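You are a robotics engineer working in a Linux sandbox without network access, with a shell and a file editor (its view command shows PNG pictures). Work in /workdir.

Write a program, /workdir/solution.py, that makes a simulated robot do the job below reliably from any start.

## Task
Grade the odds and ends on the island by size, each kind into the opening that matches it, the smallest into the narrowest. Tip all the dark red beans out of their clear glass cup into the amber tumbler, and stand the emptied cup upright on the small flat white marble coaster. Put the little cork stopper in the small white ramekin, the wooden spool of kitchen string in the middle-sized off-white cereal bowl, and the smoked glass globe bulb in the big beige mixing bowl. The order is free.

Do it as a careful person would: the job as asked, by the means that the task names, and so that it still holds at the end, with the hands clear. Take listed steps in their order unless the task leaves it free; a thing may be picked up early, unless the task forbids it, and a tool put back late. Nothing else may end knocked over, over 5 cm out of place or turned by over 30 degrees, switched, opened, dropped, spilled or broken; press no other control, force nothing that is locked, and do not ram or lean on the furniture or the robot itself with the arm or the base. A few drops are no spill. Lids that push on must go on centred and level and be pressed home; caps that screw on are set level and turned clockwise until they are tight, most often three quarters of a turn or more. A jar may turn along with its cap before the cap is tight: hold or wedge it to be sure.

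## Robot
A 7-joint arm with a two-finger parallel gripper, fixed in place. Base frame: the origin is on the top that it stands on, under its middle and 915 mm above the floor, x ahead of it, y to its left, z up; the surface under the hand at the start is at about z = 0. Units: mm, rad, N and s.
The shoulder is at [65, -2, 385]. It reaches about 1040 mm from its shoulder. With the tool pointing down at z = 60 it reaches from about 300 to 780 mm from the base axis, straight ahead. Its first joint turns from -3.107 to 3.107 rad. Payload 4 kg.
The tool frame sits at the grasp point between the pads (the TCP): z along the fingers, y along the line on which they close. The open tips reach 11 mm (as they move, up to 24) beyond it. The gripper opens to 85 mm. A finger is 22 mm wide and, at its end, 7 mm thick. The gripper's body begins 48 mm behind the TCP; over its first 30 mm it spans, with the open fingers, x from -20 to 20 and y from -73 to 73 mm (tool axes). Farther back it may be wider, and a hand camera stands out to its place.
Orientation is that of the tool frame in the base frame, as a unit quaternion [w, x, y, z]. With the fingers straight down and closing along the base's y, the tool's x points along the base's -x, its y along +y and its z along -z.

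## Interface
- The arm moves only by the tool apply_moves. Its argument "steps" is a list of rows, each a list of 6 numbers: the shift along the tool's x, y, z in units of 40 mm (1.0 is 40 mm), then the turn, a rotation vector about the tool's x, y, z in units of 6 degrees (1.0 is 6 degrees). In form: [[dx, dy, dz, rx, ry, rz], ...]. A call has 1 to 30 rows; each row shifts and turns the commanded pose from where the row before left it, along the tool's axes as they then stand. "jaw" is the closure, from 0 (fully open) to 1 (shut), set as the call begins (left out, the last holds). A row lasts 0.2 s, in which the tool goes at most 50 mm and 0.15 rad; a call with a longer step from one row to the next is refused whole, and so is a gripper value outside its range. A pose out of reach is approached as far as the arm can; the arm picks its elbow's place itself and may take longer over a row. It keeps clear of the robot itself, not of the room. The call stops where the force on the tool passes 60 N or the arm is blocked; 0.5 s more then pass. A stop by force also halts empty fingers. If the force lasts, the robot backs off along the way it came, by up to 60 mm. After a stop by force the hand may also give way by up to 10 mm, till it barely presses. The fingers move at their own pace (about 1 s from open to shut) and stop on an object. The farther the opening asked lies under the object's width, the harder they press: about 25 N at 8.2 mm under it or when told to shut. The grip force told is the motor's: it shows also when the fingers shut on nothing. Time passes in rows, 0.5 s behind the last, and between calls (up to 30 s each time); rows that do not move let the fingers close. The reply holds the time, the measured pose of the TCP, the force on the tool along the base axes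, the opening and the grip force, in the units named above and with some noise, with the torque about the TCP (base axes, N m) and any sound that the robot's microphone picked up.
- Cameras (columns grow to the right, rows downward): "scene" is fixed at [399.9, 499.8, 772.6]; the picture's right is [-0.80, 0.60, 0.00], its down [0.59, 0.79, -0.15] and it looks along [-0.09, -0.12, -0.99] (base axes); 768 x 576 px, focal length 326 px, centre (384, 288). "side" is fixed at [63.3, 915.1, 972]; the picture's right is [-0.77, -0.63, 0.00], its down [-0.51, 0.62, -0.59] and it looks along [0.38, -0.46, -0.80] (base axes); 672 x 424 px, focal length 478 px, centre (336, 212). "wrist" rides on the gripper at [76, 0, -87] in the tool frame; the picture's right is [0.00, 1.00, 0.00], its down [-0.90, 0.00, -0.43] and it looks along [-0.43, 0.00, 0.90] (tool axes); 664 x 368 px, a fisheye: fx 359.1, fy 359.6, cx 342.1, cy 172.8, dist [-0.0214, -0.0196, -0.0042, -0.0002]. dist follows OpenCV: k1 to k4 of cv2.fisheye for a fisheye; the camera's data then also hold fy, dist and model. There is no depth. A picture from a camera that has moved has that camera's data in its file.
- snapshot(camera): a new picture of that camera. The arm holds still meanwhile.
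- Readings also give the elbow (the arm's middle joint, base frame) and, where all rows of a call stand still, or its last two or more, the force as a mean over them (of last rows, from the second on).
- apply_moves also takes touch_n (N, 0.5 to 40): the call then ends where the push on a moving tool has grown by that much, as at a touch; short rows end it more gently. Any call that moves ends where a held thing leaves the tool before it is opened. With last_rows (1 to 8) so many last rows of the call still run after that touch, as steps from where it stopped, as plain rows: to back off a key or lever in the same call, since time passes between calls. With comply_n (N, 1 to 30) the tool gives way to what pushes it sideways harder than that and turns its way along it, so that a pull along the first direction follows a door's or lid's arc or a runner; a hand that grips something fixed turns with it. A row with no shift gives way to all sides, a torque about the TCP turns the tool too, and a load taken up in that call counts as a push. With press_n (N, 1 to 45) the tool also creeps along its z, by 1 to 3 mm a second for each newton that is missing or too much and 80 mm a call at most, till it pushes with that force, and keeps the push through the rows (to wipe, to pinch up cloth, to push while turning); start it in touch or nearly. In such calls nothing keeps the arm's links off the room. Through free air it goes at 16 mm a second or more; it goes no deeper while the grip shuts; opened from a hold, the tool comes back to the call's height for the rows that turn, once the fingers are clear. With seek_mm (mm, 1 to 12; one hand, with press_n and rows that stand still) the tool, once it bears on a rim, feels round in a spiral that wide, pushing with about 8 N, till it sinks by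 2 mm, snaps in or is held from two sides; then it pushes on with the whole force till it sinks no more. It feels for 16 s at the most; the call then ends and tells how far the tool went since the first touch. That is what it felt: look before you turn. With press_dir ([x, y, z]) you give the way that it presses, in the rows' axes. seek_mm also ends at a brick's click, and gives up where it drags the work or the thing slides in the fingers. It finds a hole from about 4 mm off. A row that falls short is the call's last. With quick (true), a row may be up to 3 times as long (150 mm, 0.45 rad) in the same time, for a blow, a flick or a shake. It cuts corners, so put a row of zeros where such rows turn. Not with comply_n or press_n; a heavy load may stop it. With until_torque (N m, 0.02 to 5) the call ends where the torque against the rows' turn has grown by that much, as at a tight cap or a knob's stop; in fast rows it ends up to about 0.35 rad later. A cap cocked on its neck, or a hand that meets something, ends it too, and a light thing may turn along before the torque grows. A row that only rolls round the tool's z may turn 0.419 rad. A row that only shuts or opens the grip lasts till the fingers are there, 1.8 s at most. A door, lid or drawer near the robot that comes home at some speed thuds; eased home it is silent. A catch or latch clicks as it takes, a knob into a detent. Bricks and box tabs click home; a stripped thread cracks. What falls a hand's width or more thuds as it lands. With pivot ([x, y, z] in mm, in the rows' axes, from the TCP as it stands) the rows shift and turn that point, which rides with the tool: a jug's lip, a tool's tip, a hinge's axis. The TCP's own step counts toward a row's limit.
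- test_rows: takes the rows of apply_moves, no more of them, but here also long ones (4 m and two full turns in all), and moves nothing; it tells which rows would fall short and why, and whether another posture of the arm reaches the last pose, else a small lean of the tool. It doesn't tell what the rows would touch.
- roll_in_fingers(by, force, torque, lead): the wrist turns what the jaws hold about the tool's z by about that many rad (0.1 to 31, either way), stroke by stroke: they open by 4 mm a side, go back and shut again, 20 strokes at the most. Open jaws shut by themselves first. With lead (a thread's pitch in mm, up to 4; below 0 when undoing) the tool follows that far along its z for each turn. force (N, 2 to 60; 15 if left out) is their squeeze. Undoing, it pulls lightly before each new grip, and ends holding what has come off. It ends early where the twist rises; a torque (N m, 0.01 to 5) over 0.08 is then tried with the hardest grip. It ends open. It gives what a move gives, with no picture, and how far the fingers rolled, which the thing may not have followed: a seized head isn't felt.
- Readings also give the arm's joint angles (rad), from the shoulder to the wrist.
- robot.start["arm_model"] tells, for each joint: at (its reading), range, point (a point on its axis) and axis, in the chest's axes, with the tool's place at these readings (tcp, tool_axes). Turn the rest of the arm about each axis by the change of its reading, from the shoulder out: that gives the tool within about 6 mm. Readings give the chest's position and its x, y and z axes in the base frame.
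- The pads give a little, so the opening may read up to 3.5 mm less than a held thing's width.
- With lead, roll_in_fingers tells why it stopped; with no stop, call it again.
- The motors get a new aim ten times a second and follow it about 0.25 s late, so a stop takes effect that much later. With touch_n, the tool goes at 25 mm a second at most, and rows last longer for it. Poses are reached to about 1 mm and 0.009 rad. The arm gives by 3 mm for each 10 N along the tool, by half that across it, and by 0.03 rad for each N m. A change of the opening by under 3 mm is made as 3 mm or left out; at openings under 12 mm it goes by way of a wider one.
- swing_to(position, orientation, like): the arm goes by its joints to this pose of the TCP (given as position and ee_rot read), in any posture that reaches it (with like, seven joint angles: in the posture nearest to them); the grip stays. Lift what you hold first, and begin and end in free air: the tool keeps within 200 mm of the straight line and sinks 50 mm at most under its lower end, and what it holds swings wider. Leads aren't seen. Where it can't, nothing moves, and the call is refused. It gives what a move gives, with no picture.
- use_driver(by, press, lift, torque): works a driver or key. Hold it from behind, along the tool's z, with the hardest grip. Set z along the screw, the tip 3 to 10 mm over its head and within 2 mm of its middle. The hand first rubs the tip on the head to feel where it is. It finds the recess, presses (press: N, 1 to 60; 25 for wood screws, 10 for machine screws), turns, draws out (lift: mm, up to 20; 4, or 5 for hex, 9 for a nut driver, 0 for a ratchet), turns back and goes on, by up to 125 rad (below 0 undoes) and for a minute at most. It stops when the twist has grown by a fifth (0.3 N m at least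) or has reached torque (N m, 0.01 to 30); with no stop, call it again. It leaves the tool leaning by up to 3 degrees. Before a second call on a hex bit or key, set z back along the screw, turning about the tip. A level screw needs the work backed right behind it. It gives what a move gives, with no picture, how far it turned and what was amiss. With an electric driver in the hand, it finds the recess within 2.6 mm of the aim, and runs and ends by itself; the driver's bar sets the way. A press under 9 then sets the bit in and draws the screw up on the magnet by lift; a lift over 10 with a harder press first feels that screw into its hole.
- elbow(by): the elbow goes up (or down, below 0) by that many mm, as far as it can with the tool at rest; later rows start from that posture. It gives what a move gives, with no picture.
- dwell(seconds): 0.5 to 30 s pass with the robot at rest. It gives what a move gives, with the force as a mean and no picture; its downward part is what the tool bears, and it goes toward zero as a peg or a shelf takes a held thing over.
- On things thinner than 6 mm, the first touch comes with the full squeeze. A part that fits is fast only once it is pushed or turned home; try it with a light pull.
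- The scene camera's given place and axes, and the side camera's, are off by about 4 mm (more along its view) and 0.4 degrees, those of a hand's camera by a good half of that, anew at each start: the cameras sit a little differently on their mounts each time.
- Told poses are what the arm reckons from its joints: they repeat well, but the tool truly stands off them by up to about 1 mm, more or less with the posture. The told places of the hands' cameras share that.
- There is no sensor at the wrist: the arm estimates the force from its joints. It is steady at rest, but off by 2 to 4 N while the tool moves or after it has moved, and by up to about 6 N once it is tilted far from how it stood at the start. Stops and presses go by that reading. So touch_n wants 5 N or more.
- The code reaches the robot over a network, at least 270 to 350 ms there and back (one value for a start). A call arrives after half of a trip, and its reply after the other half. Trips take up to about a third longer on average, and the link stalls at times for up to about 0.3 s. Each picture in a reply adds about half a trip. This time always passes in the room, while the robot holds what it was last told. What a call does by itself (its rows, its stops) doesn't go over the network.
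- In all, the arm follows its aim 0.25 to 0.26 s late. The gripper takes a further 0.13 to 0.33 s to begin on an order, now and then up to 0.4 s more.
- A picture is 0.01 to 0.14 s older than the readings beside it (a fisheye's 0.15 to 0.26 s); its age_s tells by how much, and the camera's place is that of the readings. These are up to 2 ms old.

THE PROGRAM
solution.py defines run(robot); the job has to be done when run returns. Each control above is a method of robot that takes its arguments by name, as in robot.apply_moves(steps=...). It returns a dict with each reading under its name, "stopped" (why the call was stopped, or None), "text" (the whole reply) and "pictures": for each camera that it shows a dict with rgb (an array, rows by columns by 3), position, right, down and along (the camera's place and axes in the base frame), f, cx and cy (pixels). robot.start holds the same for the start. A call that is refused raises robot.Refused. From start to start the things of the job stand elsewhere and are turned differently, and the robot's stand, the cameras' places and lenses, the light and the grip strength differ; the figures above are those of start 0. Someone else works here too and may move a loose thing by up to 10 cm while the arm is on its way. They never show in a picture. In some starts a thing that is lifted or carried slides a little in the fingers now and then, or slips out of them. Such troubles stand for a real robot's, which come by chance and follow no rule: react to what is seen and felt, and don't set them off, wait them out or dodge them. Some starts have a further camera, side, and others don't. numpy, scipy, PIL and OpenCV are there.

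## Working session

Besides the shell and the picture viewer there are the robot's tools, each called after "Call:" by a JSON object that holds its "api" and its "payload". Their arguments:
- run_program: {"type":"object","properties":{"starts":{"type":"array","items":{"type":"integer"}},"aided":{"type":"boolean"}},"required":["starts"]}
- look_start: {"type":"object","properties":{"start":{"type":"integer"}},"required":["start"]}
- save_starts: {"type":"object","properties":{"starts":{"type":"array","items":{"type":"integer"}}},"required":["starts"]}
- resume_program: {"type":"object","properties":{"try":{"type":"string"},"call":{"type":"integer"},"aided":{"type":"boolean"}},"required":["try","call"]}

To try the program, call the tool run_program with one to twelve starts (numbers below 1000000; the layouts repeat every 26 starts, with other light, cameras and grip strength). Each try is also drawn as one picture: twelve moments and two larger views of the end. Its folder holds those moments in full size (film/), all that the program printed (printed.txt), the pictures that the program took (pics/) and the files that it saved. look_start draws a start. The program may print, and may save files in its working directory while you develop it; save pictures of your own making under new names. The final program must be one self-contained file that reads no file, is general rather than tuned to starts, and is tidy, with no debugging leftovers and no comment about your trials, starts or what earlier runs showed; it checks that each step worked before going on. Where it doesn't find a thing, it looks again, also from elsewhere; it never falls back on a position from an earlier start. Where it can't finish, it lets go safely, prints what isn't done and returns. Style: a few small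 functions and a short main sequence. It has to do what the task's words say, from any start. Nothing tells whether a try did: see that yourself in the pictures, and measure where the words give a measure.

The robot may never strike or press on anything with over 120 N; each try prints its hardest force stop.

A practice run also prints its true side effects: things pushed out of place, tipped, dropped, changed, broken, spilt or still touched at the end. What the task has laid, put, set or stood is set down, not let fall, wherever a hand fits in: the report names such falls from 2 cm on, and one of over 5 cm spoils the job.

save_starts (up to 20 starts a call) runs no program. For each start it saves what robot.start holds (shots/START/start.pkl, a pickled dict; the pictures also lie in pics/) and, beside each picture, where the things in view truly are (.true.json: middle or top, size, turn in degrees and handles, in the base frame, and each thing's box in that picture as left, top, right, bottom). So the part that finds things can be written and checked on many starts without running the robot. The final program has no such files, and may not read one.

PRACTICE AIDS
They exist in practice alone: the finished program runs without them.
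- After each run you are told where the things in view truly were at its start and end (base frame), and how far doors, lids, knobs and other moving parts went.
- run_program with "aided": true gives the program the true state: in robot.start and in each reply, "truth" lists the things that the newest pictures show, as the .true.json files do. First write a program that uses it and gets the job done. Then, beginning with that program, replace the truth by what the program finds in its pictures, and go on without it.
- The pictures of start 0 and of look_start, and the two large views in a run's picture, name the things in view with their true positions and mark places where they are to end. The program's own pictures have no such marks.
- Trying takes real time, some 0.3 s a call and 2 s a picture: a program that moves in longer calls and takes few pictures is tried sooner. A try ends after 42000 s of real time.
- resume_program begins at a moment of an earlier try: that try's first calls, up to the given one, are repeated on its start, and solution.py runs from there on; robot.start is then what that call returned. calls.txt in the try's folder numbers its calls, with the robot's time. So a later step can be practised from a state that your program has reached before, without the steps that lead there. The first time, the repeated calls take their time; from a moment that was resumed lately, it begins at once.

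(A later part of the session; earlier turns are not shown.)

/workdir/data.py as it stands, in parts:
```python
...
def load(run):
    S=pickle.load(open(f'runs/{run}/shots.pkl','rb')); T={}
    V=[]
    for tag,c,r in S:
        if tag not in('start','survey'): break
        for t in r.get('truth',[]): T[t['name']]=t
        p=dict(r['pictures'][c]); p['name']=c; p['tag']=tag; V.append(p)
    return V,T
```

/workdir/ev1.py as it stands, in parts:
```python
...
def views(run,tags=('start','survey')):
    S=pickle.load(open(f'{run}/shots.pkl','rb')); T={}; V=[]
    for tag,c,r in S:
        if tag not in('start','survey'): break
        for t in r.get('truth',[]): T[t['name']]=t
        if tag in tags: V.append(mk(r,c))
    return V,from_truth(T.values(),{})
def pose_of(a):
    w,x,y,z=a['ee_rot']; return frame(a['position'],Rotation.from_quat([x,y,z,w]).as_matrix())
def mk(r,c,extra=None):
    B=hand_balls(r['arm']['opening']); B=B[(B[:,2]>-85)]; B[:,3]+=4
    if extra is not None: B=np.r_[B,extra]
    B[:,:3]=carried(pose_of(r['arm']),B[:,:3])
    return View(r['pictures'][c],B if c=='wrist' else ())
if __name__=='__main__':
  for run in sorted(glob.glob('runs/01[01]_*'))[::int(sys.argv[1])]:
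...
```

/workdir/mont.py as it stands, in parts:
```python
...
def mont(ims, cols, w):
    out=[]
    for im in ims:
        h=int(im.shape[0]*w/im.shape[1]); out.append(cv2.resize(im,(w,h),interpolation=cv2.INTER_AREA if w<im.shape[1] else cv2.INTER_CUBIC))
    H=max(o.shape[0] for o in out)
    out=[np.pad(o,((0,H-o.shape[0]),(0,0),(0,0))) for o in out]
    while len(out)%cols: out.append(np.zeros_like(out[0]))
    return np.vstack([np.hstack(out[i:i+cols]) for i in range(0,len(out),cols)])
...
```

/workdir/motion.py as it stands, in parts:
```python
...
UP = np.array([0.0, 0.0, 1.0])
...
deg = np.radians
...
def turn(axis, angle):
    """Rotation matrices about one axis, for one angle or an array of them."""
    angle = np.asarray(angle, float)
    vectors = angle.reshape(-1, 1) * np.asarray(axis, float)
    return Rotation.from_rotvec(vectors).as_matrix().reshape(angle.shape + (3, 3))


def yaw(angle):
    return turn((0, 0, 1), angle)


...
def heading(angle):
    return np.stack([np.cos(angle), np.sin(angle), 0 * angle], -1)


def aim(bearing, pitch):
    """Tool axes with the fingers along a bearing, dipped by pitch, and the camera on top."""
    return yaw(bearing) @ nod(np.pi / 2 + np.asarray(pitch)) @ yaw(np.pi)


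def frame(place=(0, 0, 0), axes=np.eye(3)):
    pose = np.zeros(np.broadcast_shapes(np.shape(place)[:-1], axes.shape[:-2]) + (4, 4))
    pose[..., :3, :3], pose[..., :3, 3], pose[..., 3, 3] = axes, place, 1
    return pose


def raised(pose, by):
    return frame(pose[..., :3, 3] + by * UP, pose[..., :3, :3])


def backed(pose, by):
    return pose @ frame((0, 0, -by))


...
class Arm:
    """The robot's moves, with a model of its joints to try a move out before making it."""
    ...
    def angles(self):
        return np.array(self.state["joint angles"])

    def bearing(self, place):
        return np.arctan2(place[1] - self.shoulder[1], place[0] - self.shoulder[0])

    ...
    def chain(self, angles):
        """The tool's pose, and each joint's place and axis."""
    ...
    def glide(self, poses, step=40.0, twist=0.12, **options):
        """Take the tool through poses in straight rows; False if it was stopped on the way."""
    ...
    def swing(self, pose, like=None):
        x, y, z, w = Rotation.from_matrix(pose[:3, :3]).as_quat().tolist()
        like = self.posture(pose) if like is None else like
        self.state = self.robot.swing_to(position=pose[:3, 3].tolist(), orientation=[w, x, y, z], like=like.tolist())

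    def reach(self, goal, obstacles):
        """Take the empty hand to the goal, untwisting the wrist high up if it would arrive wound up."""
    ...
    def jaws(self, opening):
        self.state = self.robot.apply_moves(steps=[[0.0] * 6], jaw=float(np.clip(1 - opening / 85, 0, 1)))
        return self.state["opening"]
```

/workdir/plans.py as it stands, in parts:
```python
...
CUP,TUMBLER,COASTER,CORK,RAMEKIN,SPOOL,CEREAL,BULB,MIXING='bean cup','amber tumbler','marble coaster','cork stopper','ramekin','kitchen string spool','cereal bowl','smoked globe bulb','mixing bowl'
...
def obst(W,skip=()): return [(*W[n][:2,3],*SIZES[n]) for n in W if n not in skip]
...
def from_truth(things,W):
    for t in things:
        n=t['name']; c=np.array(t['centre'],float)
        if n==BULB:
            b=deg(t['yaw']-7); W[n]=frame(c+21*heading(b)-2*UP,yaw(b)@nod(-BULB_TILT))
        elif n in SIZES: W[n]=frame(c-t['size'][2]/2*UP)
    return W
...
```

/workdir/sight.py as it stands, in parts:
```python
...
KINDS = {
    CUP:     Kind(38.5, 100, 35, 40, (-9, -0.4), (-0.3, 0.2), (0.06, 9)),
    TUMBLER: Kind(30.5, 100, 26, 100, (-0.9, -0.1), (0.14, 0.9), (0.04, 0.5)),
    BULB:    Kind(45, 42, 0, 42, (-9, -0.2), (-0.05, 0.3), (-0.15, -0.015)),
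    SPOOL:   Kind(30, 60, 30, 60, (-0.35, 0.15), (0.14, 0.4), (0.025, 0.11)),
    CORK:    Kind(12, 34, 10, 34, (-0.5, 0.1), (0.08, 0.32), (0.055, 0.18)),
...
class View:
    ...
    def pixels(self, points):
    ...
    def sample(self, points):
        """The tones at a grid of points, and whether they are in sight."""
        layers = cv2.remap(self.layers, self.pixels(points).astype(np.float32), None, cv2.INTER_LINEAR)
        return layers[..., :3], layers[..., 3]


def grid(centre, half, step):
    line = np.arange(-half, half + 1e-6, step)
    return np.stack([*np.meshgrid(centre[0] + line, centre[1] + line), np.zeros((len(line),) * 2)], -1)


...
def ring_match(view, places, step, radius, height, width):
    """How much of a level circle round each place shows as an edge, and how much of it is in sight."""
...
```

View /workdir/v/a.png

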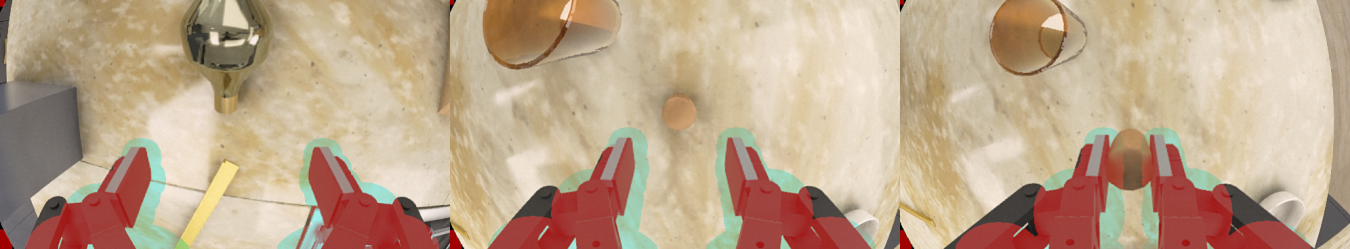

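```bash
cd /workdir; sed -i 's/B\[:,3\]+=4/B[:,3]=B[:,3]*1.35+2/' ev1.py; cat > t1.py <<'E'
from ev1 import *
import sight
D=[views(r,('survey',)) for r in sorted(glob.glob('runs/01[01]_*'))[::2]]
for n,k in KINDS.items():
    res={}
    for dr in (-2,-1,0,1,2):
      for dh in (-4,-2,0,2,4):
        sc=[];E=[]
        for V,W in D:
            P=grid(W[n][:3,3],k.radius+16,1.25); a=b=0
            for v in V:
                if v.on_hand:
                    x,y=ring_match(v,P,1.25,k.radius+dr,k.height+dh,1.0); a=a+x;b=b+y
            s=a/(b+.5); d=P[...,:2]-W[n][:2,3]; i=np.unravel_index(np.argmax(np.where(np.linalg.norm(d,axis=-1)<12,s,-1)),s.shape); sc.append(s[i])
            bb=np.arctan2(W[n][1,3],W[n][0,3]-60); E.append(d[i]@yaw(bb)[:2,:2])
        res[dr,dh]=(np.mean(sc),np.array(E))
    best=sorted(res,key=lambda q:-res[q][0])[:3]; E=res[best[0]][1]
    print(n,[(k.radius+q[0],k.height+q[1],round(float(res[q][0]),2)) for q in best],'now',round(float(res[0,0][0]),2),'rad',E[:,0].round().astype(int),'tan',E[:,1].round().astype(int))
E
time python3 t1.py
```

```text
bean cup [(38.5, 100, 0.43), (39.5, 98, 0.43), (38.5, 98, 0.43)] now 0.43 rad [ 1 -3  4  0 -5  7  1  1  1  2 -3] tan [ 0  1  7  3 -3  3  0  3  4  3  2]
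amber tumbler [(31.5, 100, 0.63), (30.5, 100, 0.63), (30.5, 102, 0.63)] now 0.63 rad [ 0 -2  2 -1 -4  8  2 -2  0  4 -2] tan [ 3  2  4  1 -1  7  1  3  4  2  1]
smoked globe bulb [(43, 46, 0.44), (44, 46, 0.44), (44, 44, 0.44)] now 0.43 rad [8 1 5 6 5 5 3 5 3 4 0] tan [ 3 -2 -1  5  5  2 -3 -1  2 -3  0]
kitchen string spool [(29, 58, 0.73), (29, 60, 0.73), (30, 58, 0.72)] now 0.71 rad [ 3 -1  5  0 -2  4  1  1  1  2 -1] tan [2 2 5 1 1 5 1 1 6 2 4]
cork stopper [(11, 32, 0.6), (12, 32, 0.6), (11, 34, 0.59)] now 0.58 rad [ 1  0  2  0 -3  6  1  1  0  4 -2] tan [3 3 6 1 1 6 0 3 5 2 6]
mixing bowl [(109, 89, 0.59), (108, 89, 0.59), (108, 91, 0.59)] now 0.58 rad [ 4  0  2  0 -2  2 -2  1 -2  3 -7] tan [3 4 6 2 2 7 2 4 5 3 3]
cereal bowl [(72, 57, 0.66), (72, 59, 0.66), (71, 59, 0.65)] now 0.65 rad [-1 -2  1 -2 -3  2  1 -1 -1  3 -4] tan [4 3 5 2 0 4 0 3 4 1 2]
ramekin [(45, 37, 0.68), (45, 39, 0.68), (44, 39, 0.67)] now 0.66 rad [ 1 -1  4 -1 -3  3  1 -1 -1  3 -1] tan [3 2 5 1 0 4 0 3 4 1 2]
marble coaster [(48, 6, 0.7), (48, 8, 0.7), (48, 4, 0.69)] now 0.69 rad [ 2 -1  4 -1 -3  5  5  2  0  5 -2] tan [3 2 4 2 0 4 0 3 6 1 1]
real	2m7.330s
user	2m4.708s
sys	0m0.708s
```

```bash
cd /workdir; cat > t2.py <<'E'
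from ev1 import *
from scipy.optimize import least_squares
np.set_printoptions(precision=1,suppress=True,linewidth=200)
RAD={CUP:(38.5,100),TUMBLER:(31,100),SPOOL:(29.3,60),CORK:(11.5,34),MIXING:(108.5,90),CEREAL:(71.5,60),RAMEKIN:(44.5,40),COASTER:(48,8)}
def peak(s,P):
    w=np.maximum(s-0.85*s.max(),0); return (P*w[...,None]).sum((0,1))/w.sum()
out={}
for run in sorted(glob.glob('runs/01[01]_*')):
    V,W=views(run); obs=[]
    for v in V:
        if not v.on_hand: continue
        for n,(r,h) in RAD.items():
            P=grid(W[n][:3,3],r+20,1.25); a,b=ring_match(v,P,1.25,r,h,1.0)
            d=np.linalg.norm(P[...,:2]-W[n][:2,3],axis=-1); a=np.where(d<15,a,0); i=a.argmax()
            if a.flat[i]>.4 and b.flat[i]>.8: obs.append((v,n,peak(a,P)+h*UP))
    def corrected(p,v,q):
        d=(q-v.place)@v.axes; d=v.axes@turn(p[3:]/500,1.)@d; o=v.place+v.axes@p[:3]
        return (o+d*(q[2]-o[2])/d[2])[:2]
    f=lambda p:np.r_[np.concatenate([corrected(p,v,q)-W[n][:2,3] for v,n,q in obs]),p/2.5]
    r1=least_squares(f,np.zeros(6),loss='soft_l1')
    def g(p):
        c=[corrected(p,v,q) for v,n,q in obs]; m={n:np.mean([x for x,o in zip(c,obs) if o[1]==n],0) for n in {o[1] for o in obs}}
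        return np.r_[np.concatenate([x-m[o[1]] for x,o in zip(c,obs)]),p/2.5]
    r2=least_squares(g,np.zeros(6),loss='soft_l1')
    out[run]=r1.x
    print(run[-2:],len(obs),r1.x,'rms',f(np.zeros(6))[:-6].std().round(1),r1.fun[:-6].std().round(1),'free',r2.x,f(r2.x)[:-6].std().round(1))
print(np.mean(list(out.values()),0),np.std(list(out.values()),0)); pickle.dump(out,open('mount.pkl','wb'))
E
time python3 t2.py
```

```text
40 26 [ 2.3 -0.1 -6.4 -3.1  0.5 -0.7] rms 4.0 0.9 free [ 2.6 -0.3 -6.9 -2.9  0.5 -1.1] 1.0
41 30 [-1.4  0.1 -1.  -0.6 -1.3 -0.8] rms 2.5 1.0 free [-1.1  0.1 -0.6 -1.  -1.2 -0.2] 1.1
42 30 [ 2.3 -0.2 -2.7  0.3  0.1 -0.3] rms 2.2 1.2 free [ 0.5  0.6 -2.6  0.7  0.9 -0.7] 1.3
43 34 [ 0.7 -1.8  1.  -0.3 -2.  -0.4] rms 2.2 1.4 free [ 1.8 -1.8  1.1 -0.  -2.   0.4] 1.6
44 30 [ 3.6  2.  -0.2 -0.9  1.6  0.2] rms 4.5 1.0 free [ 2.2  0.3 -0.7 -1.9  2.5 -0. ] 1.0
45 33 [ 2.5  0.4 -0.  -1.1 -0.1 -0.9] rms 2.3 1.1 free [ 2.6  2.   0.9 -0.2 -0.4 -0.9] 1.1
46 34 [ 1.5  0.2 -3.7  0.6  0.8 -1.3] rms 2.6 0.9 free [ 1.8 -0.8 -3.6 -0.3  0.9 -1. ] 1.0
47 34 [ 1.3  0.9 -2.  -0.1 -1.3 -0.5] rms 1.5 0.9 free [ 1.3  1.  -1.7 -0.2 -1.1 -0.4] 0.9
48 29 [ 0.7 -1.1 -4.9  0.8 -0.7 -0.5] rms 2.3 1.0 free [ 0.6 -0.7 -4.5  0.3 -0.7 -1.4] 1.0
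49 35 [ 1.4 -1.1 -4.8  0.6 -1.1  0.5] rms 2.1 1.5 free [ 1.7  1.7 -3.1  1.7 -1.1  0.5] 1.1
50 33 [3.5 4.  3.7 0.7 1.8 1.2] rms 5.1 2.1 free [3.2 4.1 3.7 0.7 1.7 1.1] 2.1
51 26 [-3.   0.   7.   0.8 -1.  -1.1] rms 4.2 1.1 free [-1.4 -0.2  7.5  0.6 -1.6  0.1] 1.2
52 33 [-0.5 -1.1  1.3 -2.2  1.5 -1.7] rms 2.2 1.1 free [-0.8  0.3  2.  -1.1  1.6 -1.8] 1.1
53 35 [ 2.6 -3.3 -6.1 -1.8 -2.3  1.3] rms 3.0 1.1 free [ 2.9  0.3 -4.2  0.4 -2.5  1.3] 1.0
55 35 [ 3.3 -0.1 -3.6 -1.4 -0.2 -1. ] rms 3.1 1.6 free [ 3.4  1.2 -2.8 -0.6 -0.3 -1.2] 1.6
58 34 [ 1.9  0.7 -1.2  0.4  0.   0.7] rms 2.0 1.7 free [ 1.5 -0.1 -1.4 -0.   0.3  0.3] 1.8
59 34 [ 2.9 -2.3  0.4 -2.3  2.   1.8] rms 3.7 0.9 free [ 2.1 -1.1  1.3 -1.7  2.4  1.6] 1.1
60 31 [ 2.  -4.5 -1.2  1.4 -0.2  1.4] rms 4.6 1.3 free [ 1.5 -2.8  0.2  2.3  0.   1.2] 1.5
61 33 [ 2.2  2.   2.1 -0.5 -0.2 -0.3] rms 2.1 0.8 free [ 1.   0.6  1.5 -1.7  0.4 -0.9] 1.0
62 32 [ 2.2  0.1 -1.   2.9  0.   0.7] rms 2.9 1.1 free [ 3.2 -1.5 -1.7  1.5 -0.2  1.2] 1.3
63 32 [ 3.2 -1.2  2.1  2.1 -0.2  0.5] rms 3.5 1.0 free [ 4.3 -2.1  1.7  1.5 -0.9  0.3] 1.1
65 31 [ 2.8  1.2 -6.7  0.6  0.2 -1.6] rms 3.8 0.8 free [ 4.   0.7 -6.6 -0.1 -0.3 -1. ] 0.9
[ 1.7 -0.2 -1.3 -0.1 -0.1 -0.1] [1.6 1.8 3.4 1.4 1.1 1. ]
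real	0m23.812s
user	0m22.914s
sys	0m0.629s
```

```bash
cd /workdir; cat > t3.py <<'E'
from ev1 import *; from mont import mont
M=pickle.load(open('mount.pkl','rb')); ims=[]
def fix(v,p):
    if v.on_hand: v.place=v.place+v.axes@p[:3]; v.axes=v.axes@turn(p[3:]/500,1.)
if __name__=='__main__':
  for run in ('runs/010_start41','runs/010_start44','runs/011_start59','runs/011_start63'):
    V,W=views(run,('survey',)); k=0
    for v in V:
        fix(v,M[run]); B=W[BULB]; c=B[:3,3]; d=c-v.place; e=np.cross(d,B[:3,0]); e/=np.linalg.norm(e)
        s,t=np.meshgrid(np.arange(-120,70,.6),np.arange(-60,60,.6)); P=c+s[...,None]*B[:3,0]+t[...,None]*e
        if v.sample(P)[1].mean()<.8 or k>=5: continue
        im=cv2.remap(v.camera['rgb'][...,::-1].copy(),v.pixels(P).astype(np.float32),None,cv2.INTER_CUBIC)
        cv2.circle(im,(200,100),75,(0,0,255),1); cv2.rectangle(im,(int(25/.6),79),(int(45/.6),121),(0,0,255),1)
        cv2.putText(im,str(int(np.degrees(np.arcsin(d@B[:3,0]/np.linalg.norm(d))))),(5,20),0,.7,(255,0,0),2); ims.append(im); k+=1
    ims+=[ims[0]*0]*(5-k)
  cv2.imwrite('v/a.png',mont(ims,5,317))
E
python3 t3.py
```

```text
(no output)
```

View /workdir/v/a.png

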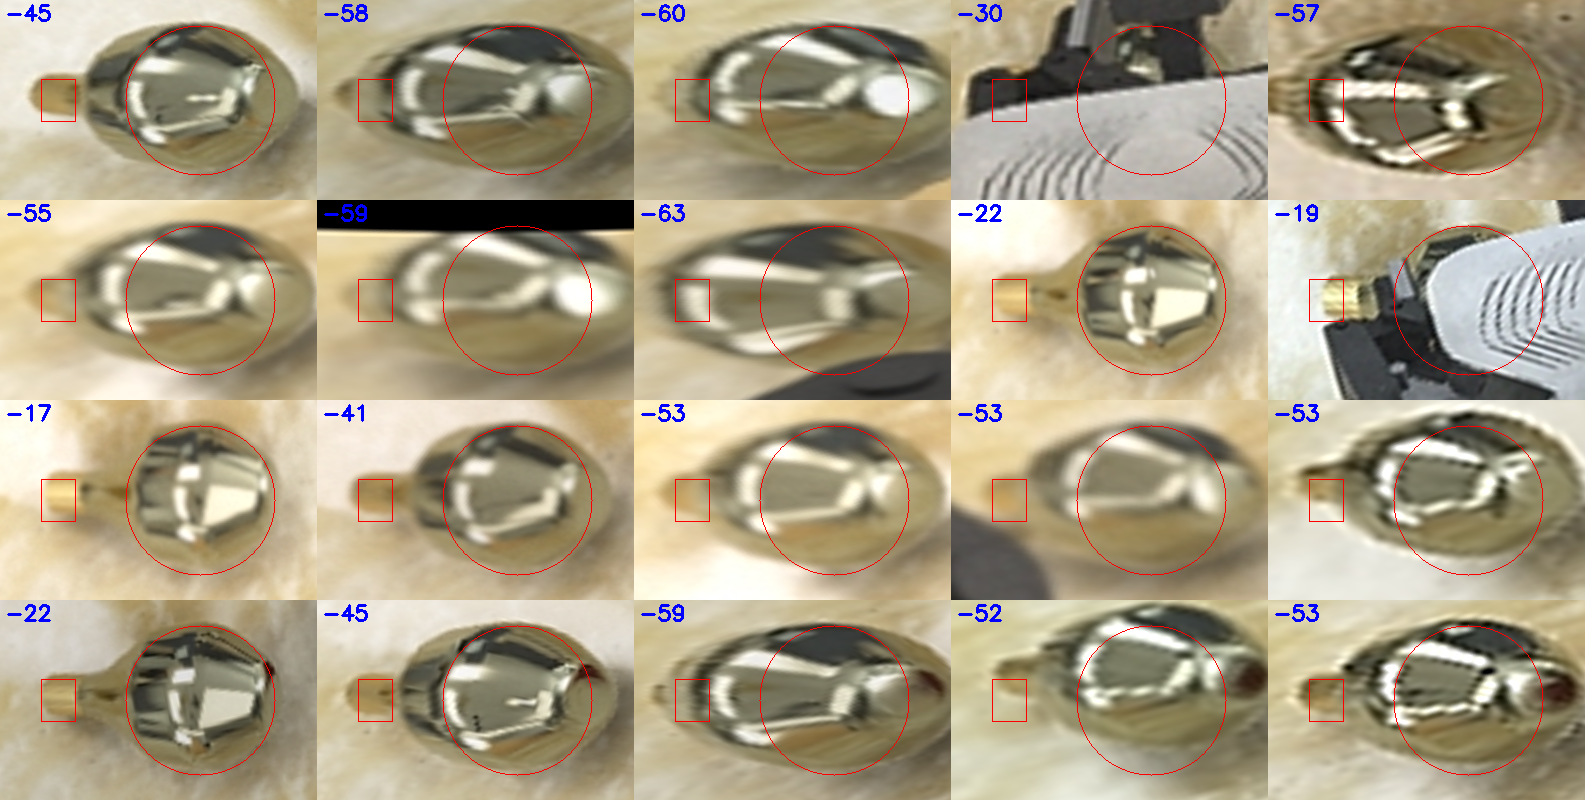

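```bash
cd /workdir; cat > t4.py <<'E'
from ev1 import *; from mont import mont
ims=[]
for run in sys.argv[1:]:
    S=pickle.load(open(f'runs/{run}/shots.pkl','rb')); print(run,end=' '); R0=None
    for tag,c,r in S:
        t=[t for t in r['truth'] if t['name']==CUP]
        if c!='wrist' or not t or not(tag.startswith('bean') or len(tag)<5) or tag[-3:] in('pre',' at') or tag.endswith('cup hover'): continue
        P=pose_of(r['arm']); t=t[0]
        if R0 is None: R0=P[:3,:3]
        rel=R0@(np.linalg.inv(P)@np.r_[t['centre'],1])[:3]; b=np.arctan2(R0[1,2],R0[0,2]); rel=rel@yaw(b)
        exp=np.degrees(np.arccos((P[:3,:3]@R0.T)[2,2].clip(-1,1)))
        print(f"|{tag[-5:]} {rel[0]:.0f},{rel[1]:.0f},{rel[2]:.0f} t{t['tilt']}/{exp:.0f}",end='')
        if run in sys.argv[1:3] and tag[-4:] in('up','45','75','90','105','back','over','down'):
            im=r['pictures'][c]['rgb'][...,::-1].copy(); cv2.putText(im,tag[-4:],(5,25),0,1,(0,0,255),2); ims.append(im)
    print()
cv2.imwrite('v/a.png',mont(ims,4,480))
E
python3 t4.py 008_start20 008_start24 008_start21 008_start5 005_start1 006_start3
```

```text
008_start20 | shut 3,-2,-17 t0/0| lift 4,-2,-18 t0/1|up 5,-2,-18 t1/1|45 5,-1,-19 t1/2|75 6,-1,-17 t74/76|90 5,-2,-18 t89/90|105 5,-2,-18 t104/105|120 5,-2,-18 t119/120|back 5,-2,-18 t29/30| over 5,-1,-18 t1/1| down 5,-1,-18 t1/1| open 5,-1,-20 t0/0| away 98,-1,-112 t0/0
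008_start24 | shut 3,1,-18 t0/0| lift 1,5,-36 t8/7|up 3,1,-18 t5/5|45 3,-0,-15 t5/5|75 2,1,-18 t75/75|90 3,1,-18 t90/90|105 3,1,-18 t105/105|120 6,1,-18 t117/120|back 6,1,-18 t23/26| over 6,0,-19 t4/0| down 6,1,-19 t3/1| open 10,1,-21 t0/1| away 102,1,-112 t0/1
008_start21 | shut 4,2,2 t0/0| lift 4,1,2 t7/8|up 3,-1,-8 t14/15|45 5,1,-1 t45/46|75 7,2,-0 t73/75|90 8,1,-0 t88/90|105 7,2,-0 t103/105|120 10,1,4 t117/120|back 10,1,4 t7/0| over 11,1,3 t7/0| down 11,2,3 t6/0| open 15,1,-1 t0/0| away 128,1,-66 t0/0
008_start5 | shut 2,1,1 t0/0| lift 3,2,0 t1/0|up 2,1,0 t1/0|45 2,1,-0 t4/3|75 3,1,0 t76/75|90 3,1,0 t91/90|105 3,1,-1 t106/105|120 2,1,-0 t121/120|back 3,1,0 t49/48| over 4,1,-4 t1/0| down 3,1,-5 t1/0| open 2,2,-5 t0/0| away 114,2,-70 t0/0
005_start1 Traceback (most recent call last):
  File "/workdir/t4.py", line 8, in <module>
    P=pose_of(r['arm']); t=t[0]
              ~^^^^^^^
KeyError: 'arm'
```

View /workdir/v/a.png

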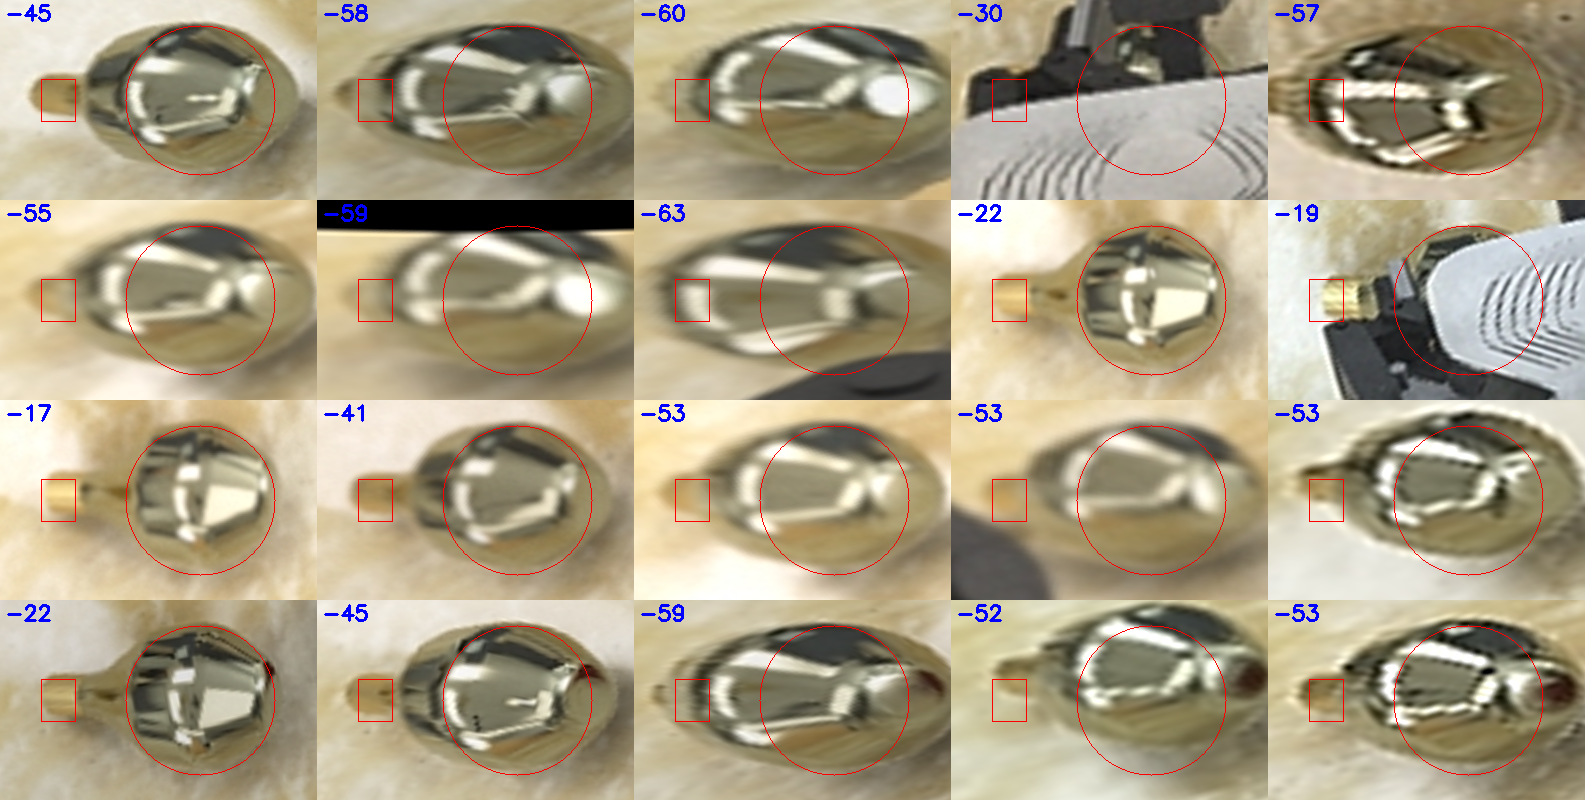

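```bash
cd /workdir; python3 t4.py 008_start20 008_start24 >/dev/null; for s in 20 21 24; do echo == $s; grep -A14 "^bean cup" runs/008_start$s/log.txt | sed 's/F \[[^]]*\]//; s/open [0-9.]* [0-9.]*//' | cut -c1-290; done
```

```text
== 20
bean cup [22.  14.2 10.4 45.  50.  80. ]
hover 115.8 [ 1.1  1.2 -1.3]   [ 0.7  0.8  0.1  1.9  0.1 -0.4 -0.2] []
pre 118.3    [ 0.7  1.   0.1  1.7  0.1 -0.3 -0.2] []
at 120.8 [ 0.4 -0.4  2.1]   [ 0.7  1.1  0.1  1.5  0.1 -0.3 -0.2] []
shut 122.8 [-0.   0.4  2.1]   [ 0.7  1.1  0.1  1.5  0.1 -0.3 -0.2] []
lift 125.6 [ 0.7 -0.3 -1.3]   [ 0.7  0.9  0.   1.5  0.2 -0.1 -0.2] []
up 132.7 [-36.8  30.4  20.4]   [ 0.2  1.5 -1.1  0.   0.3  1.4  1.4] []
45 137.5    [ 0.2  1.5 -1.1  0.   0.3  1.4  1.4] []
75 146.6    [ 0.7  1.1  0.4  1.3  0.7 -0.2  0.9] []
90 154.0 [-1.6  0.2 -1.5]   [ 1.   1.3  0.9  1.4  0.2 -0.5  1. ] []
105 161.4 [ 0.1 -1.  -0.1]   [ 1.2  1.6  1.2  1.5 -0.2 -0.5  1.1] []
120 168.6 [-0.1 -0.2 -0.8]   [ 1.3  1.9  1.4  1.4 -0.6 -0.4  1.2] []
back 174.8    [ 0.3  1.5 -1.   0.   0.5  1.3  1.8] ['out of reach, approached as far as the arm can: row 17 (row 17: joint 4 at its end (1 is at the shoulder); short by 2.0 mm and 0.105 rad)']
over 179.6 [ 0.2 -0.  -1. ]   [ 0.6  1.2 -0.1  0.7  0.5  0.5 -0.6] []
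down 182.8    [ 0.6  1.4 -0.1  0.7  0.6  0.4 -0.7] []
== 21
bean cup [ 16.   22.   12.9  30.  -65.    0. ]
hover 120.9 [ 2.6 -0.6 -1.2]   [ 1.   1.2  0.   1.3  0.  -0.4 -0.1] []
pre 123.0    [ 1.   1.4  0.   0.9  0.  -0.2 -0.1] []
at 125.5 [ 0.6 -0.2  0.4]   [ 0.9  1.7 -0.1  0.3  0.1  0.1 -0. ] []
shut 127.7 [1.2 0.4 0.2]   [ 0.9  1.7 -0.1  0.3  0.1  0.1 -0. ] []
lift 130.9 [ -21.8  -27.8 -125.8]   [ 0.9  1.5 -0.   0.6  0.1  0.1 -0.1] ['stops so far: 1', 'stopped in row 7: the arm was blocked; the commanded pose is now the measured one']
up 133.4 [  38.   337.9 -114.4]   [ 0.9  1.4 -0.   0.8  0.1  0.2 -0.1] ['stops so far: 2', 'stopped in row 6: the arm was blocked; the commanded pose is now the measured one']
45 142.8    [ 0.3  0.9 -0.2  2.   0.8 -0.6 -1. ] ['stops so far: 2']
75 148.9    [ 0.1  1.1 -0.2  1.8  1.5 -0.8 -1.9] ['stops so far: 2']
90 156.2 [0.1 0.3 0.5]   [ 0.1  1.2 -0.2  1.6  1.7 -1.  -2.2] ['stops so far: 2']
105 163.6 [-0.   0.7 -0.4]   [ 0.   1.3 -0.2  1.5  1.7 -1.2 -2.5] ['stops so far: 2']
120 171.0 [-0.5  1.2  0.3]   [-0.   1.4 -0.2  1.3  1.8 -1.3 -2.7] ['stops so far: 2']
back 176.6    [ 1.   0.9  0.4  2.2  0.  -0.9 -0.4] ['stops so far: 2']
over 181.0 [ 0.4 -0.   0.4]   [ 1.1  1.1  0.3  1.4  0.2 -0.4 -0.4] ['stops so far: 2']
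down 183.5    [ 1.1  1.3  0.3  1.3  0.2 -0.5 -0.4] ['stops so far: 2']
== 24
bean cup [ 5.9 22.  10.4 45.  50.  80. ]
hover 132.0 [-0.9  0.5 -1.6]   [ 0.4  1.1 -0.2  1.  -0.7  0.5  1.4] []
pre 134.5    [ 0.5  1.3 -0.2  0.7 -0.7  0.6  1.3] []
at 137.2 [-0.2  0.7  2.5]   [ 0.6  1.6 -0.1  0.3 -0.7  0.7  1.1] []
shut 139.4 [0.8 0.6 2.8]   [ 0.6  1.6 -0.1  0.3 -0.7  0.7  1.1] []
lift 142.8 [ -23.7  -14.7 -100.3]   [ 0.6  1.5 -0.1  0.4 -0.6  0.8  1. ] ['stops so far: 1', 'stopped in row 7: the arm was blocked; the commanded pose is now the measured one']
up 145.7 [ 11.4  43.7 -81.3]   [ 0.5  1.6 -0.   0.  -0.6  1.2  1.1] ['out of reach, approached as far as the arm can: row 5 (row 5: joint 4 at its end (1 is at the shoulder); short by 10.0 mm and 0.07 rad)', 'stops so far: 1']
45 147.8    [ 0.5  1.6 -0.   0.  -0.6  1.2  1.2] ['out of reach, approached as far as the arm can: row 3 (row 3: joint 4 at its end (1 is at the shoulder); short by 9.0 mm and 0.07 rad)', 'stops so far: 1']
75 157.8    [ 0.7  1.1 -0.   1.3 -0.3 -0.2  2.2] ['stops so far: 1']
90 165.2 [-0.  -0.9 -0.6]   [ 0.8  1.1  0.1  1.5 -0.4 -0.6  2.3] ['stops so far: 1']
105 172.8 [-0.5 -0.4 -0.2]   [ 0.9  1.2  0.1  1.5 -0.5 -0.9  2.3] ['stops so far: 1']
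120 180.2 [ 0.7 -1.7  0. ]   [ 1.   1.4  0.2  1.5 -0.6 -1.2  2.4] ['stops so far: 1']
back 186.1    [ 0.5  1.4  0.   0.1 -0.5  1.4  1.8] ['out of reach, approached as far as the arm can: row 18 (row 18: joint 4 at its end (1 is at the shoulder); short by 2.0 mm and 0.087 rad)', 'stops so far: 1']
over 191.3 [-0.4  1.1 -0.3]   [ 0.6  1.1  0.4  1.  -0.9  0.4  0.6] ['stops so far: 1']
down 194.4    [ 0.5  1.3  0.3  0.9 -1.   0.2  0.7] ['stops so far: 1']
```

View /workdir/v/a.png

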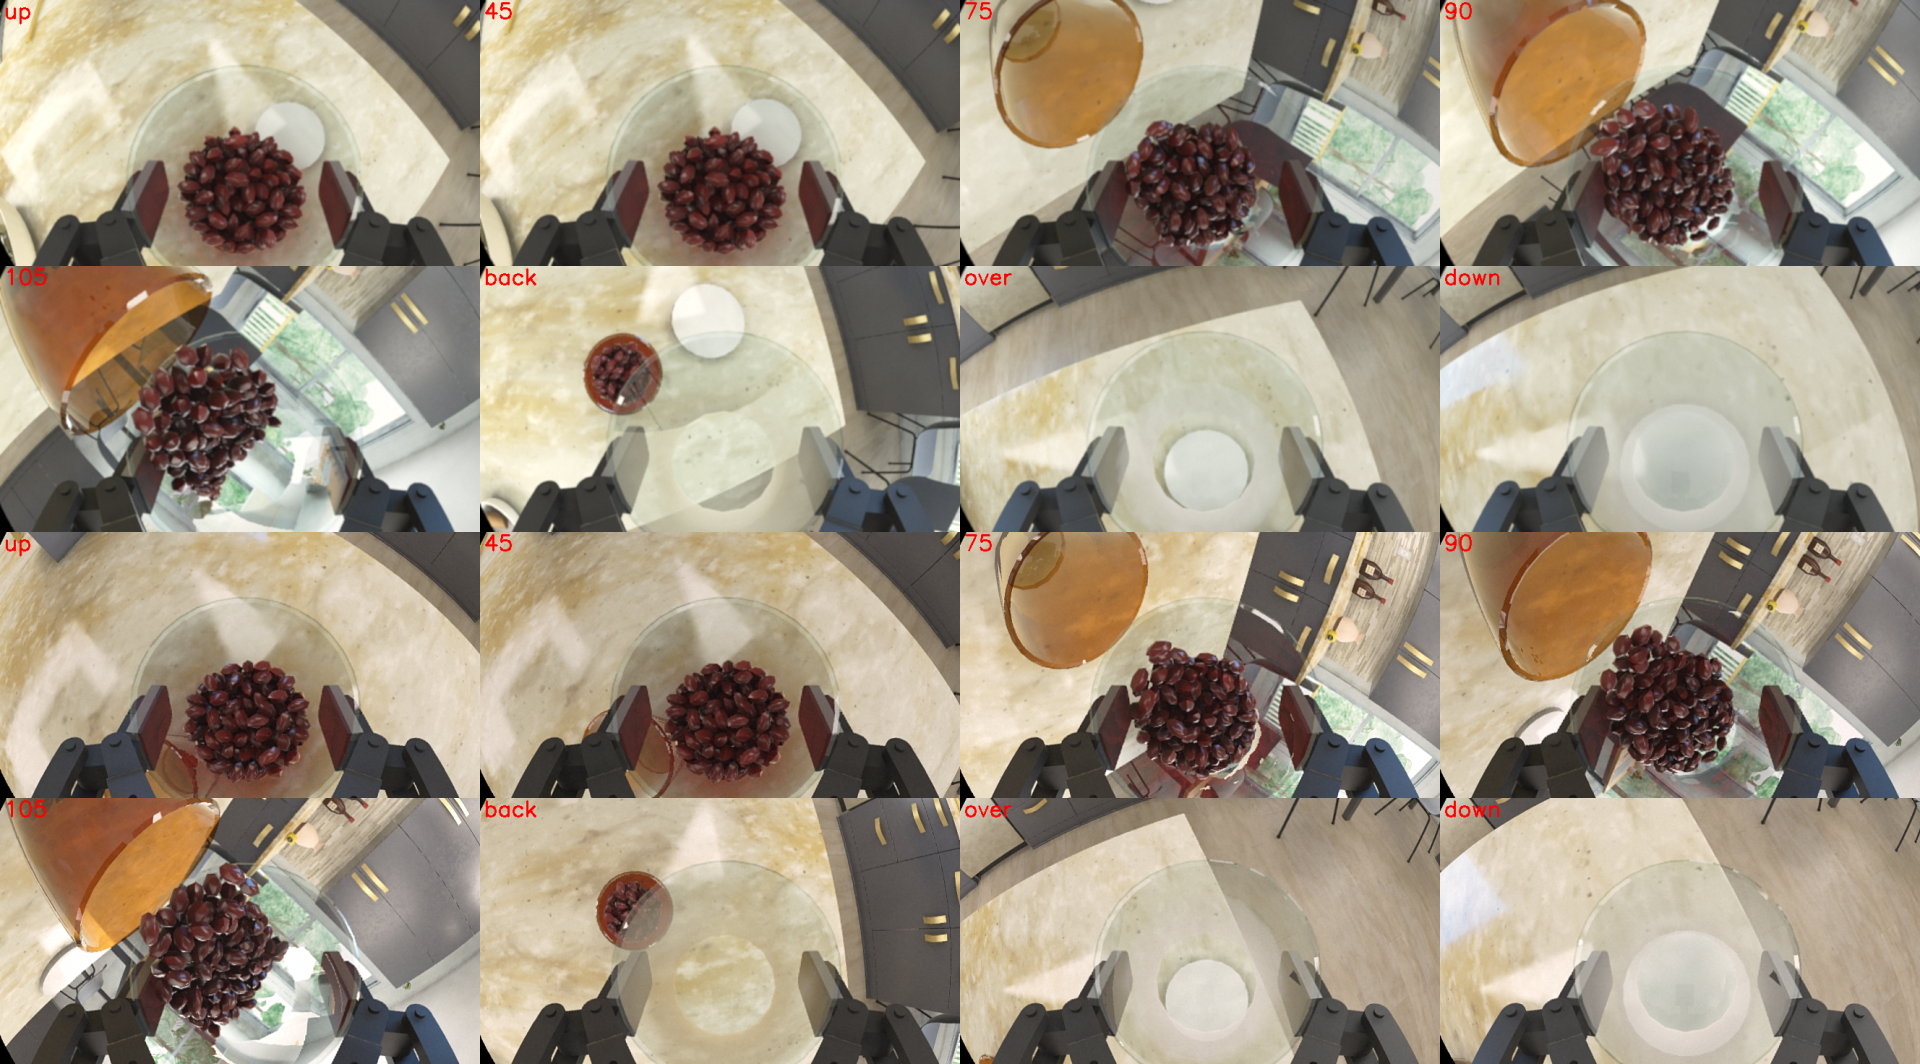

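```bash
cd /workdir; cat > t5.py <<'E'
from ev1 import *
import types
d=pickle.load(open('shots/0/start.pkl','rb')); arm=Arm(types.SimpleNamespace(start=d))
def moment(q,load):
    pose,pl,ln=arm.chain(q); sh,el,wr,tcp=pl[1],pl[3],pl[5],pose[:3,3]
    pts=[(2.327,sh+(el-sh)*.508),(1.608,el+(wr-el)*.504),(.678,wr+(tcp-wr)*.147),(.5,wr+(tcp-wr)*.44),(1.1,wr+(tcp-wr)*.72),(load,tcp)]
    m=sum(k*np.cross(p-sh,-UP) for k,p in pts)*9.81e-3
    return m@ln[1]
rows=[]
for run in sorted(glob.glob('runs/00[68]_*')):
    S=pickle.load(open(f'{run}/shots.pkl','rb'))
    for tag,c,r in S:
        if 'arm' not in r or c!='wrist': continue
        a=r['arm']; held=a['grip_force']>5; tag=str(tag)
        load=0 if not held else .3 if (tag.startswith('bean cup') and tag[-4:] in('shut','lift')) or tag in('up','45','75','90','105') else .15 if a['opening']>70 else .05
        rows.append((round(moment(np.array(a['joint angles']),load),1),run[5:],tag,load,a['stopped'] and a['stopped'][:40],a['force'][2]))
for r in sorted(rows,reverse=True)[:42]: print(*r)
E
python3 t5.py
```

```text
35.2 008_start21 bean cup shut 0.3 None 3.7
34.6 008_start21 bean cup lift 0.3 stopped in row 7: the arm was blocked; t -1.2
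34.6 008_start12 up 0.3 the arm was blocked; the commanded pose  -2.8
34.6 008_start12 45 0.3 None -0.9
34.5 008_start12 75 0.3 None -2.1
34.4 008_start24 bean cup shut 0.3 None 5.0
34.1 008_start12 90 0.3 None -2.9
34.0 008_start24 up 0.3 None -5.2
34.0 008_start24 bean cup lift 0.3 stopped in row 7: the arm was blocked; t -1.5
34.0 008_start12 back 0.15 None 0.5
33.9 008_start24 45 0.3 None -4.6
33.6 008_start12 105 0.3 None -0.5
33.5 008_start21 up 0.3 stopped in row 6: the arm was blocked; t 1.3
33.2 008_start20 up 0.3 None -3.0
33.2 008_start20 45 0.3 None -2.3
32.7 008_start20 bean cup down 0.15 None -1.1
32.5 008_start20 bean cup over 0.15 None -2.2
32.5 008_start20 back 0.15 None -3.9
32.4 008_start5 bean cup shut 0.3 None 3.3
32.4 008_start21 bean cup at 0 None 5.4
32.3 008_start24 back 0.15 None -2.5
31.9 008_start5 bean cup lift 0.3 None -0.6
31.8 008_start24 bean cup at 0 None 4.0
31.8 006_start18 kitchen string spool shut 0.05 None 2.4
31.8 006_start18 bean cup shut 0.3 None 2.2
31.7 008_start12 120 0.15 None 0.4
31.7 006_start18 kitchen string spool lift 0.05 None 0.6
31.4 008_start20 bean cup open 0 None 1.2
31.4 006_start18 kitchen string spool at 0 None 1.3
31.2 008_start24 bean cup down 0.15 None -0.6
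31.1 006_start18 bean cup lift 0.3 None -4.0
31.1 006_start18 bean cup down 0.15 None -1.8
31.0 006_start18 up 0.3 None -2.0
30.8 008_start14 bean cup down 0.15 None -0.4
30.8 006_start18 bean cup over 0.15 None -1.6
30.6 008_start21 bean cup pre 0 None 2.7
30.6 008_start12 bean cup over 0.15 None -2.1
30.6 008_start12 bean cup down 0.15 None -0.1
30.5 008_start24 bean cup over 0.15 None -1.5
30.5 006_start3 kitchen string spool shut 0.05 None -1.1
30.4 008_start24 bean cup pre 0 None -0.1
30.4 008_start20 kitchen string spool shut 0.05 None -0.6
```

```bash
cd /workdir; cat > solution.py <<'E'
import sys,os,pickle,time
sys.path.insert(0,'/workdir')
from plans import *
def run(robot):
    sys.stdout=open('log.txt','w',buffering=1)
    W=from_truth(robot.start['truth'],{})
    arm=Arm(robot)
    def moment(q,load):
        pose,pl,ln=arm.chain(q); sh,el,wr,tcp=pl[1],pl[3],pl[5],pose[:3,3]
        pts=[(2.327,sh+(el-sh)*.508),(1.608,el+(wr-el)*.504),(.678,wr+(tcp-wr)*.147),(.5,wr+(tcp-wr)*.44),(1.1,wr+(tcp-wr)*.72),(load,tcp)]
        return (sum(k*np.cross(p-sh,-UP) for k,p in pts)*9.81e-3)@ln[1]
    def log(tag,goal):
        s=arm.state; e=(arm.pose-goal)[:3,3]@yaw(b)
        print(tag,s['t'],'err',e.round(1),'r',round(np.hypot(*(arm.pose[:2,3]-[60,0]))),'z',s['position'][2],'F',(np.array(s['force'])@yaw(b)).round(1),'M0',round(moment(arm.angles,0),1),arm.angles[1:6].round(2),s['stopped'] and s['stopped'][:40])
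    b=arm.bearing(W[CUP][:3,3])
    arm.swing(frame(arm.shoulder*[1,1,0]+520*heading(b)+380*UP,aim(b,deg(60))))
    G=frame(W[CUP][:3,3],yaw(b))@frame((-2,0,60),aim(0,deg(20)))
    arm.reach(backed(G,150),obst(W)); arm.glide(G,step=15); log('at',G)
    arm.glide(raised(G,30),step=5); log('empty up',raised(G,30)); arm.glide(G,step=5); log('at',G)
    arm.jaws(0); log('shut',G)
    for k in range(5):
        H=G.copy(); H[:3,3]-=k*12*heading(b)
        arm.glide(H,step=3); log('in',H)
        arm.glide(raised(H,16),step=1); log('slow',raised(H,16))
        arm.state=robot.dwell(seconds=3); log('dwell',raised(H,16))
        up=arm.pose[2,3]>H[2,3]+12
        if up:
            for st in (5,10,20):
                arm.glide(raised(H,100),step=st); log(f'step{st}',raised(H,100)); arm.glide(raised(H,16),step=10)
        arm.glide(H,step=3)
        if up and k>0: break
    arm.jaws(85)
E
```

```text
(no output)
```

Call:
{"api": "run_program", "payload": {"starts": [21,22], "aided": true}}

```text
start 21: the program ran to its end; ended at 88 s after 29 calls; force stops 0; side effects: none; picture: runs/012_start21/film.png
truly, at the start (base frame, mm): bean cup middle [637.0, 785.0, 50.0], turned 43.0 degrees; amber tumbler middle [599.0, 353.0, 50.0], turned -35.0 degrees; marble coaster middle [567.0, 661.0, 4.0], turned 79.0 degrees; cork stopper middle [677.0, 393.0, 17.0], turned 129.0 degrees; ramekin middle [558.0, 240.0, 20.0], turned -39.0 degrees; kitchen string spool middle [474.0, 455.0, 30.0], turned -24.0 degrees; cereal bowl middle [437.0, 124.0, 30.0], turned -121.0 degrees; smoked globe bulb middle [230.0, 684.0, 44.0], turned -31.0 degrees; mixing bowl middle [310.0, 312.0, 45.0], turned 42.0 degrees
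truly, at the end (base frame, mm): bean cup middle [615.0, 757.0, 50.0], turned 44.0 degrees; amber tumbler middle [599.0, 353.0, 50.0], turned -35.0 degrees; marble coaster middle [567.0, 661.0, 4.0], turned 79.0 degrees; cork stopper middle [677.0, 393.0, 17.0], turned 129.0 degrees; ramekin middle [558.0, 240.0, 20.0], turned -39.0 degrees; kitchen string spool middle [474.0, 455.0, 30.0], turned -24.0 degrees; cereal bowl middle [437.0, 124.0, 30.0], turned -121.0 degrees; smoked globe bulb middle [230.0, 684.0, 44.0], turned -31.0 degrees; mixing bowl middle [310.0, 312.0, 45.0], turned 42.0 degrees

start 22: the program ran to its end; ended at 80 s after 27 calls; force stops 0; side effects: none; picture: runs/012_start22/film.png
truly, at the start (base frame, mm): bean cup middle [662.0, 708.0, 50.0], turned 140.0 degrees; amber tumbler middle [825.0, 523.0, 50.0], turned 51.0 degrees; marble coaster middle [909.0, 403.0, 4.0], turned 5.0 degrees; cork stopper middle [642.0, 530.0, 17.0], turned 114.0 degrees; ramekin middle [625.0, 222.0, 20.0], turned 4.0 degrees; kitchen string spool middle [435.0, 524.0, 30.0], turned 178.0 degrees; cereal bowl middle [539.0, 78.0, 30.0], turned 141.0 degrees; smoked globe bulb middle [355.0, 649.0, 44.0], turned -38.0 degrees; mixing bowl middle [329.0, 210.0, 45.0], turned -122.0 degrees
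truly, at the end (base frame, mm): bean cup middle [655.0, 699.0, 50.0], turned 139.0 degrees; amber tumbler middle [825.0, 523.0, 50.0], turned 51.0 degrees; marble coaster middle [909.0, 403.0, 4.0], turned 5.0 degrees; cork stopper middle [642.0, 530.0, 17.0], turned 114.0 degrees; ramekin middle [625.0, 222.0, 20.0], turned 4.0 degrees; kitchen string spool middle [435.0, 524.0, 30.0], turned 178.0 degrees; cereal bowl middle [539.0, 78.0, 30.0], turned 141.0 degrees; smoked globe bulb middle [355.0, 649.0, 44.0], turned -38.0 degrees; mixing bowl middle [329.0, 210.0, 45.0], turned -122.0 degrees
```

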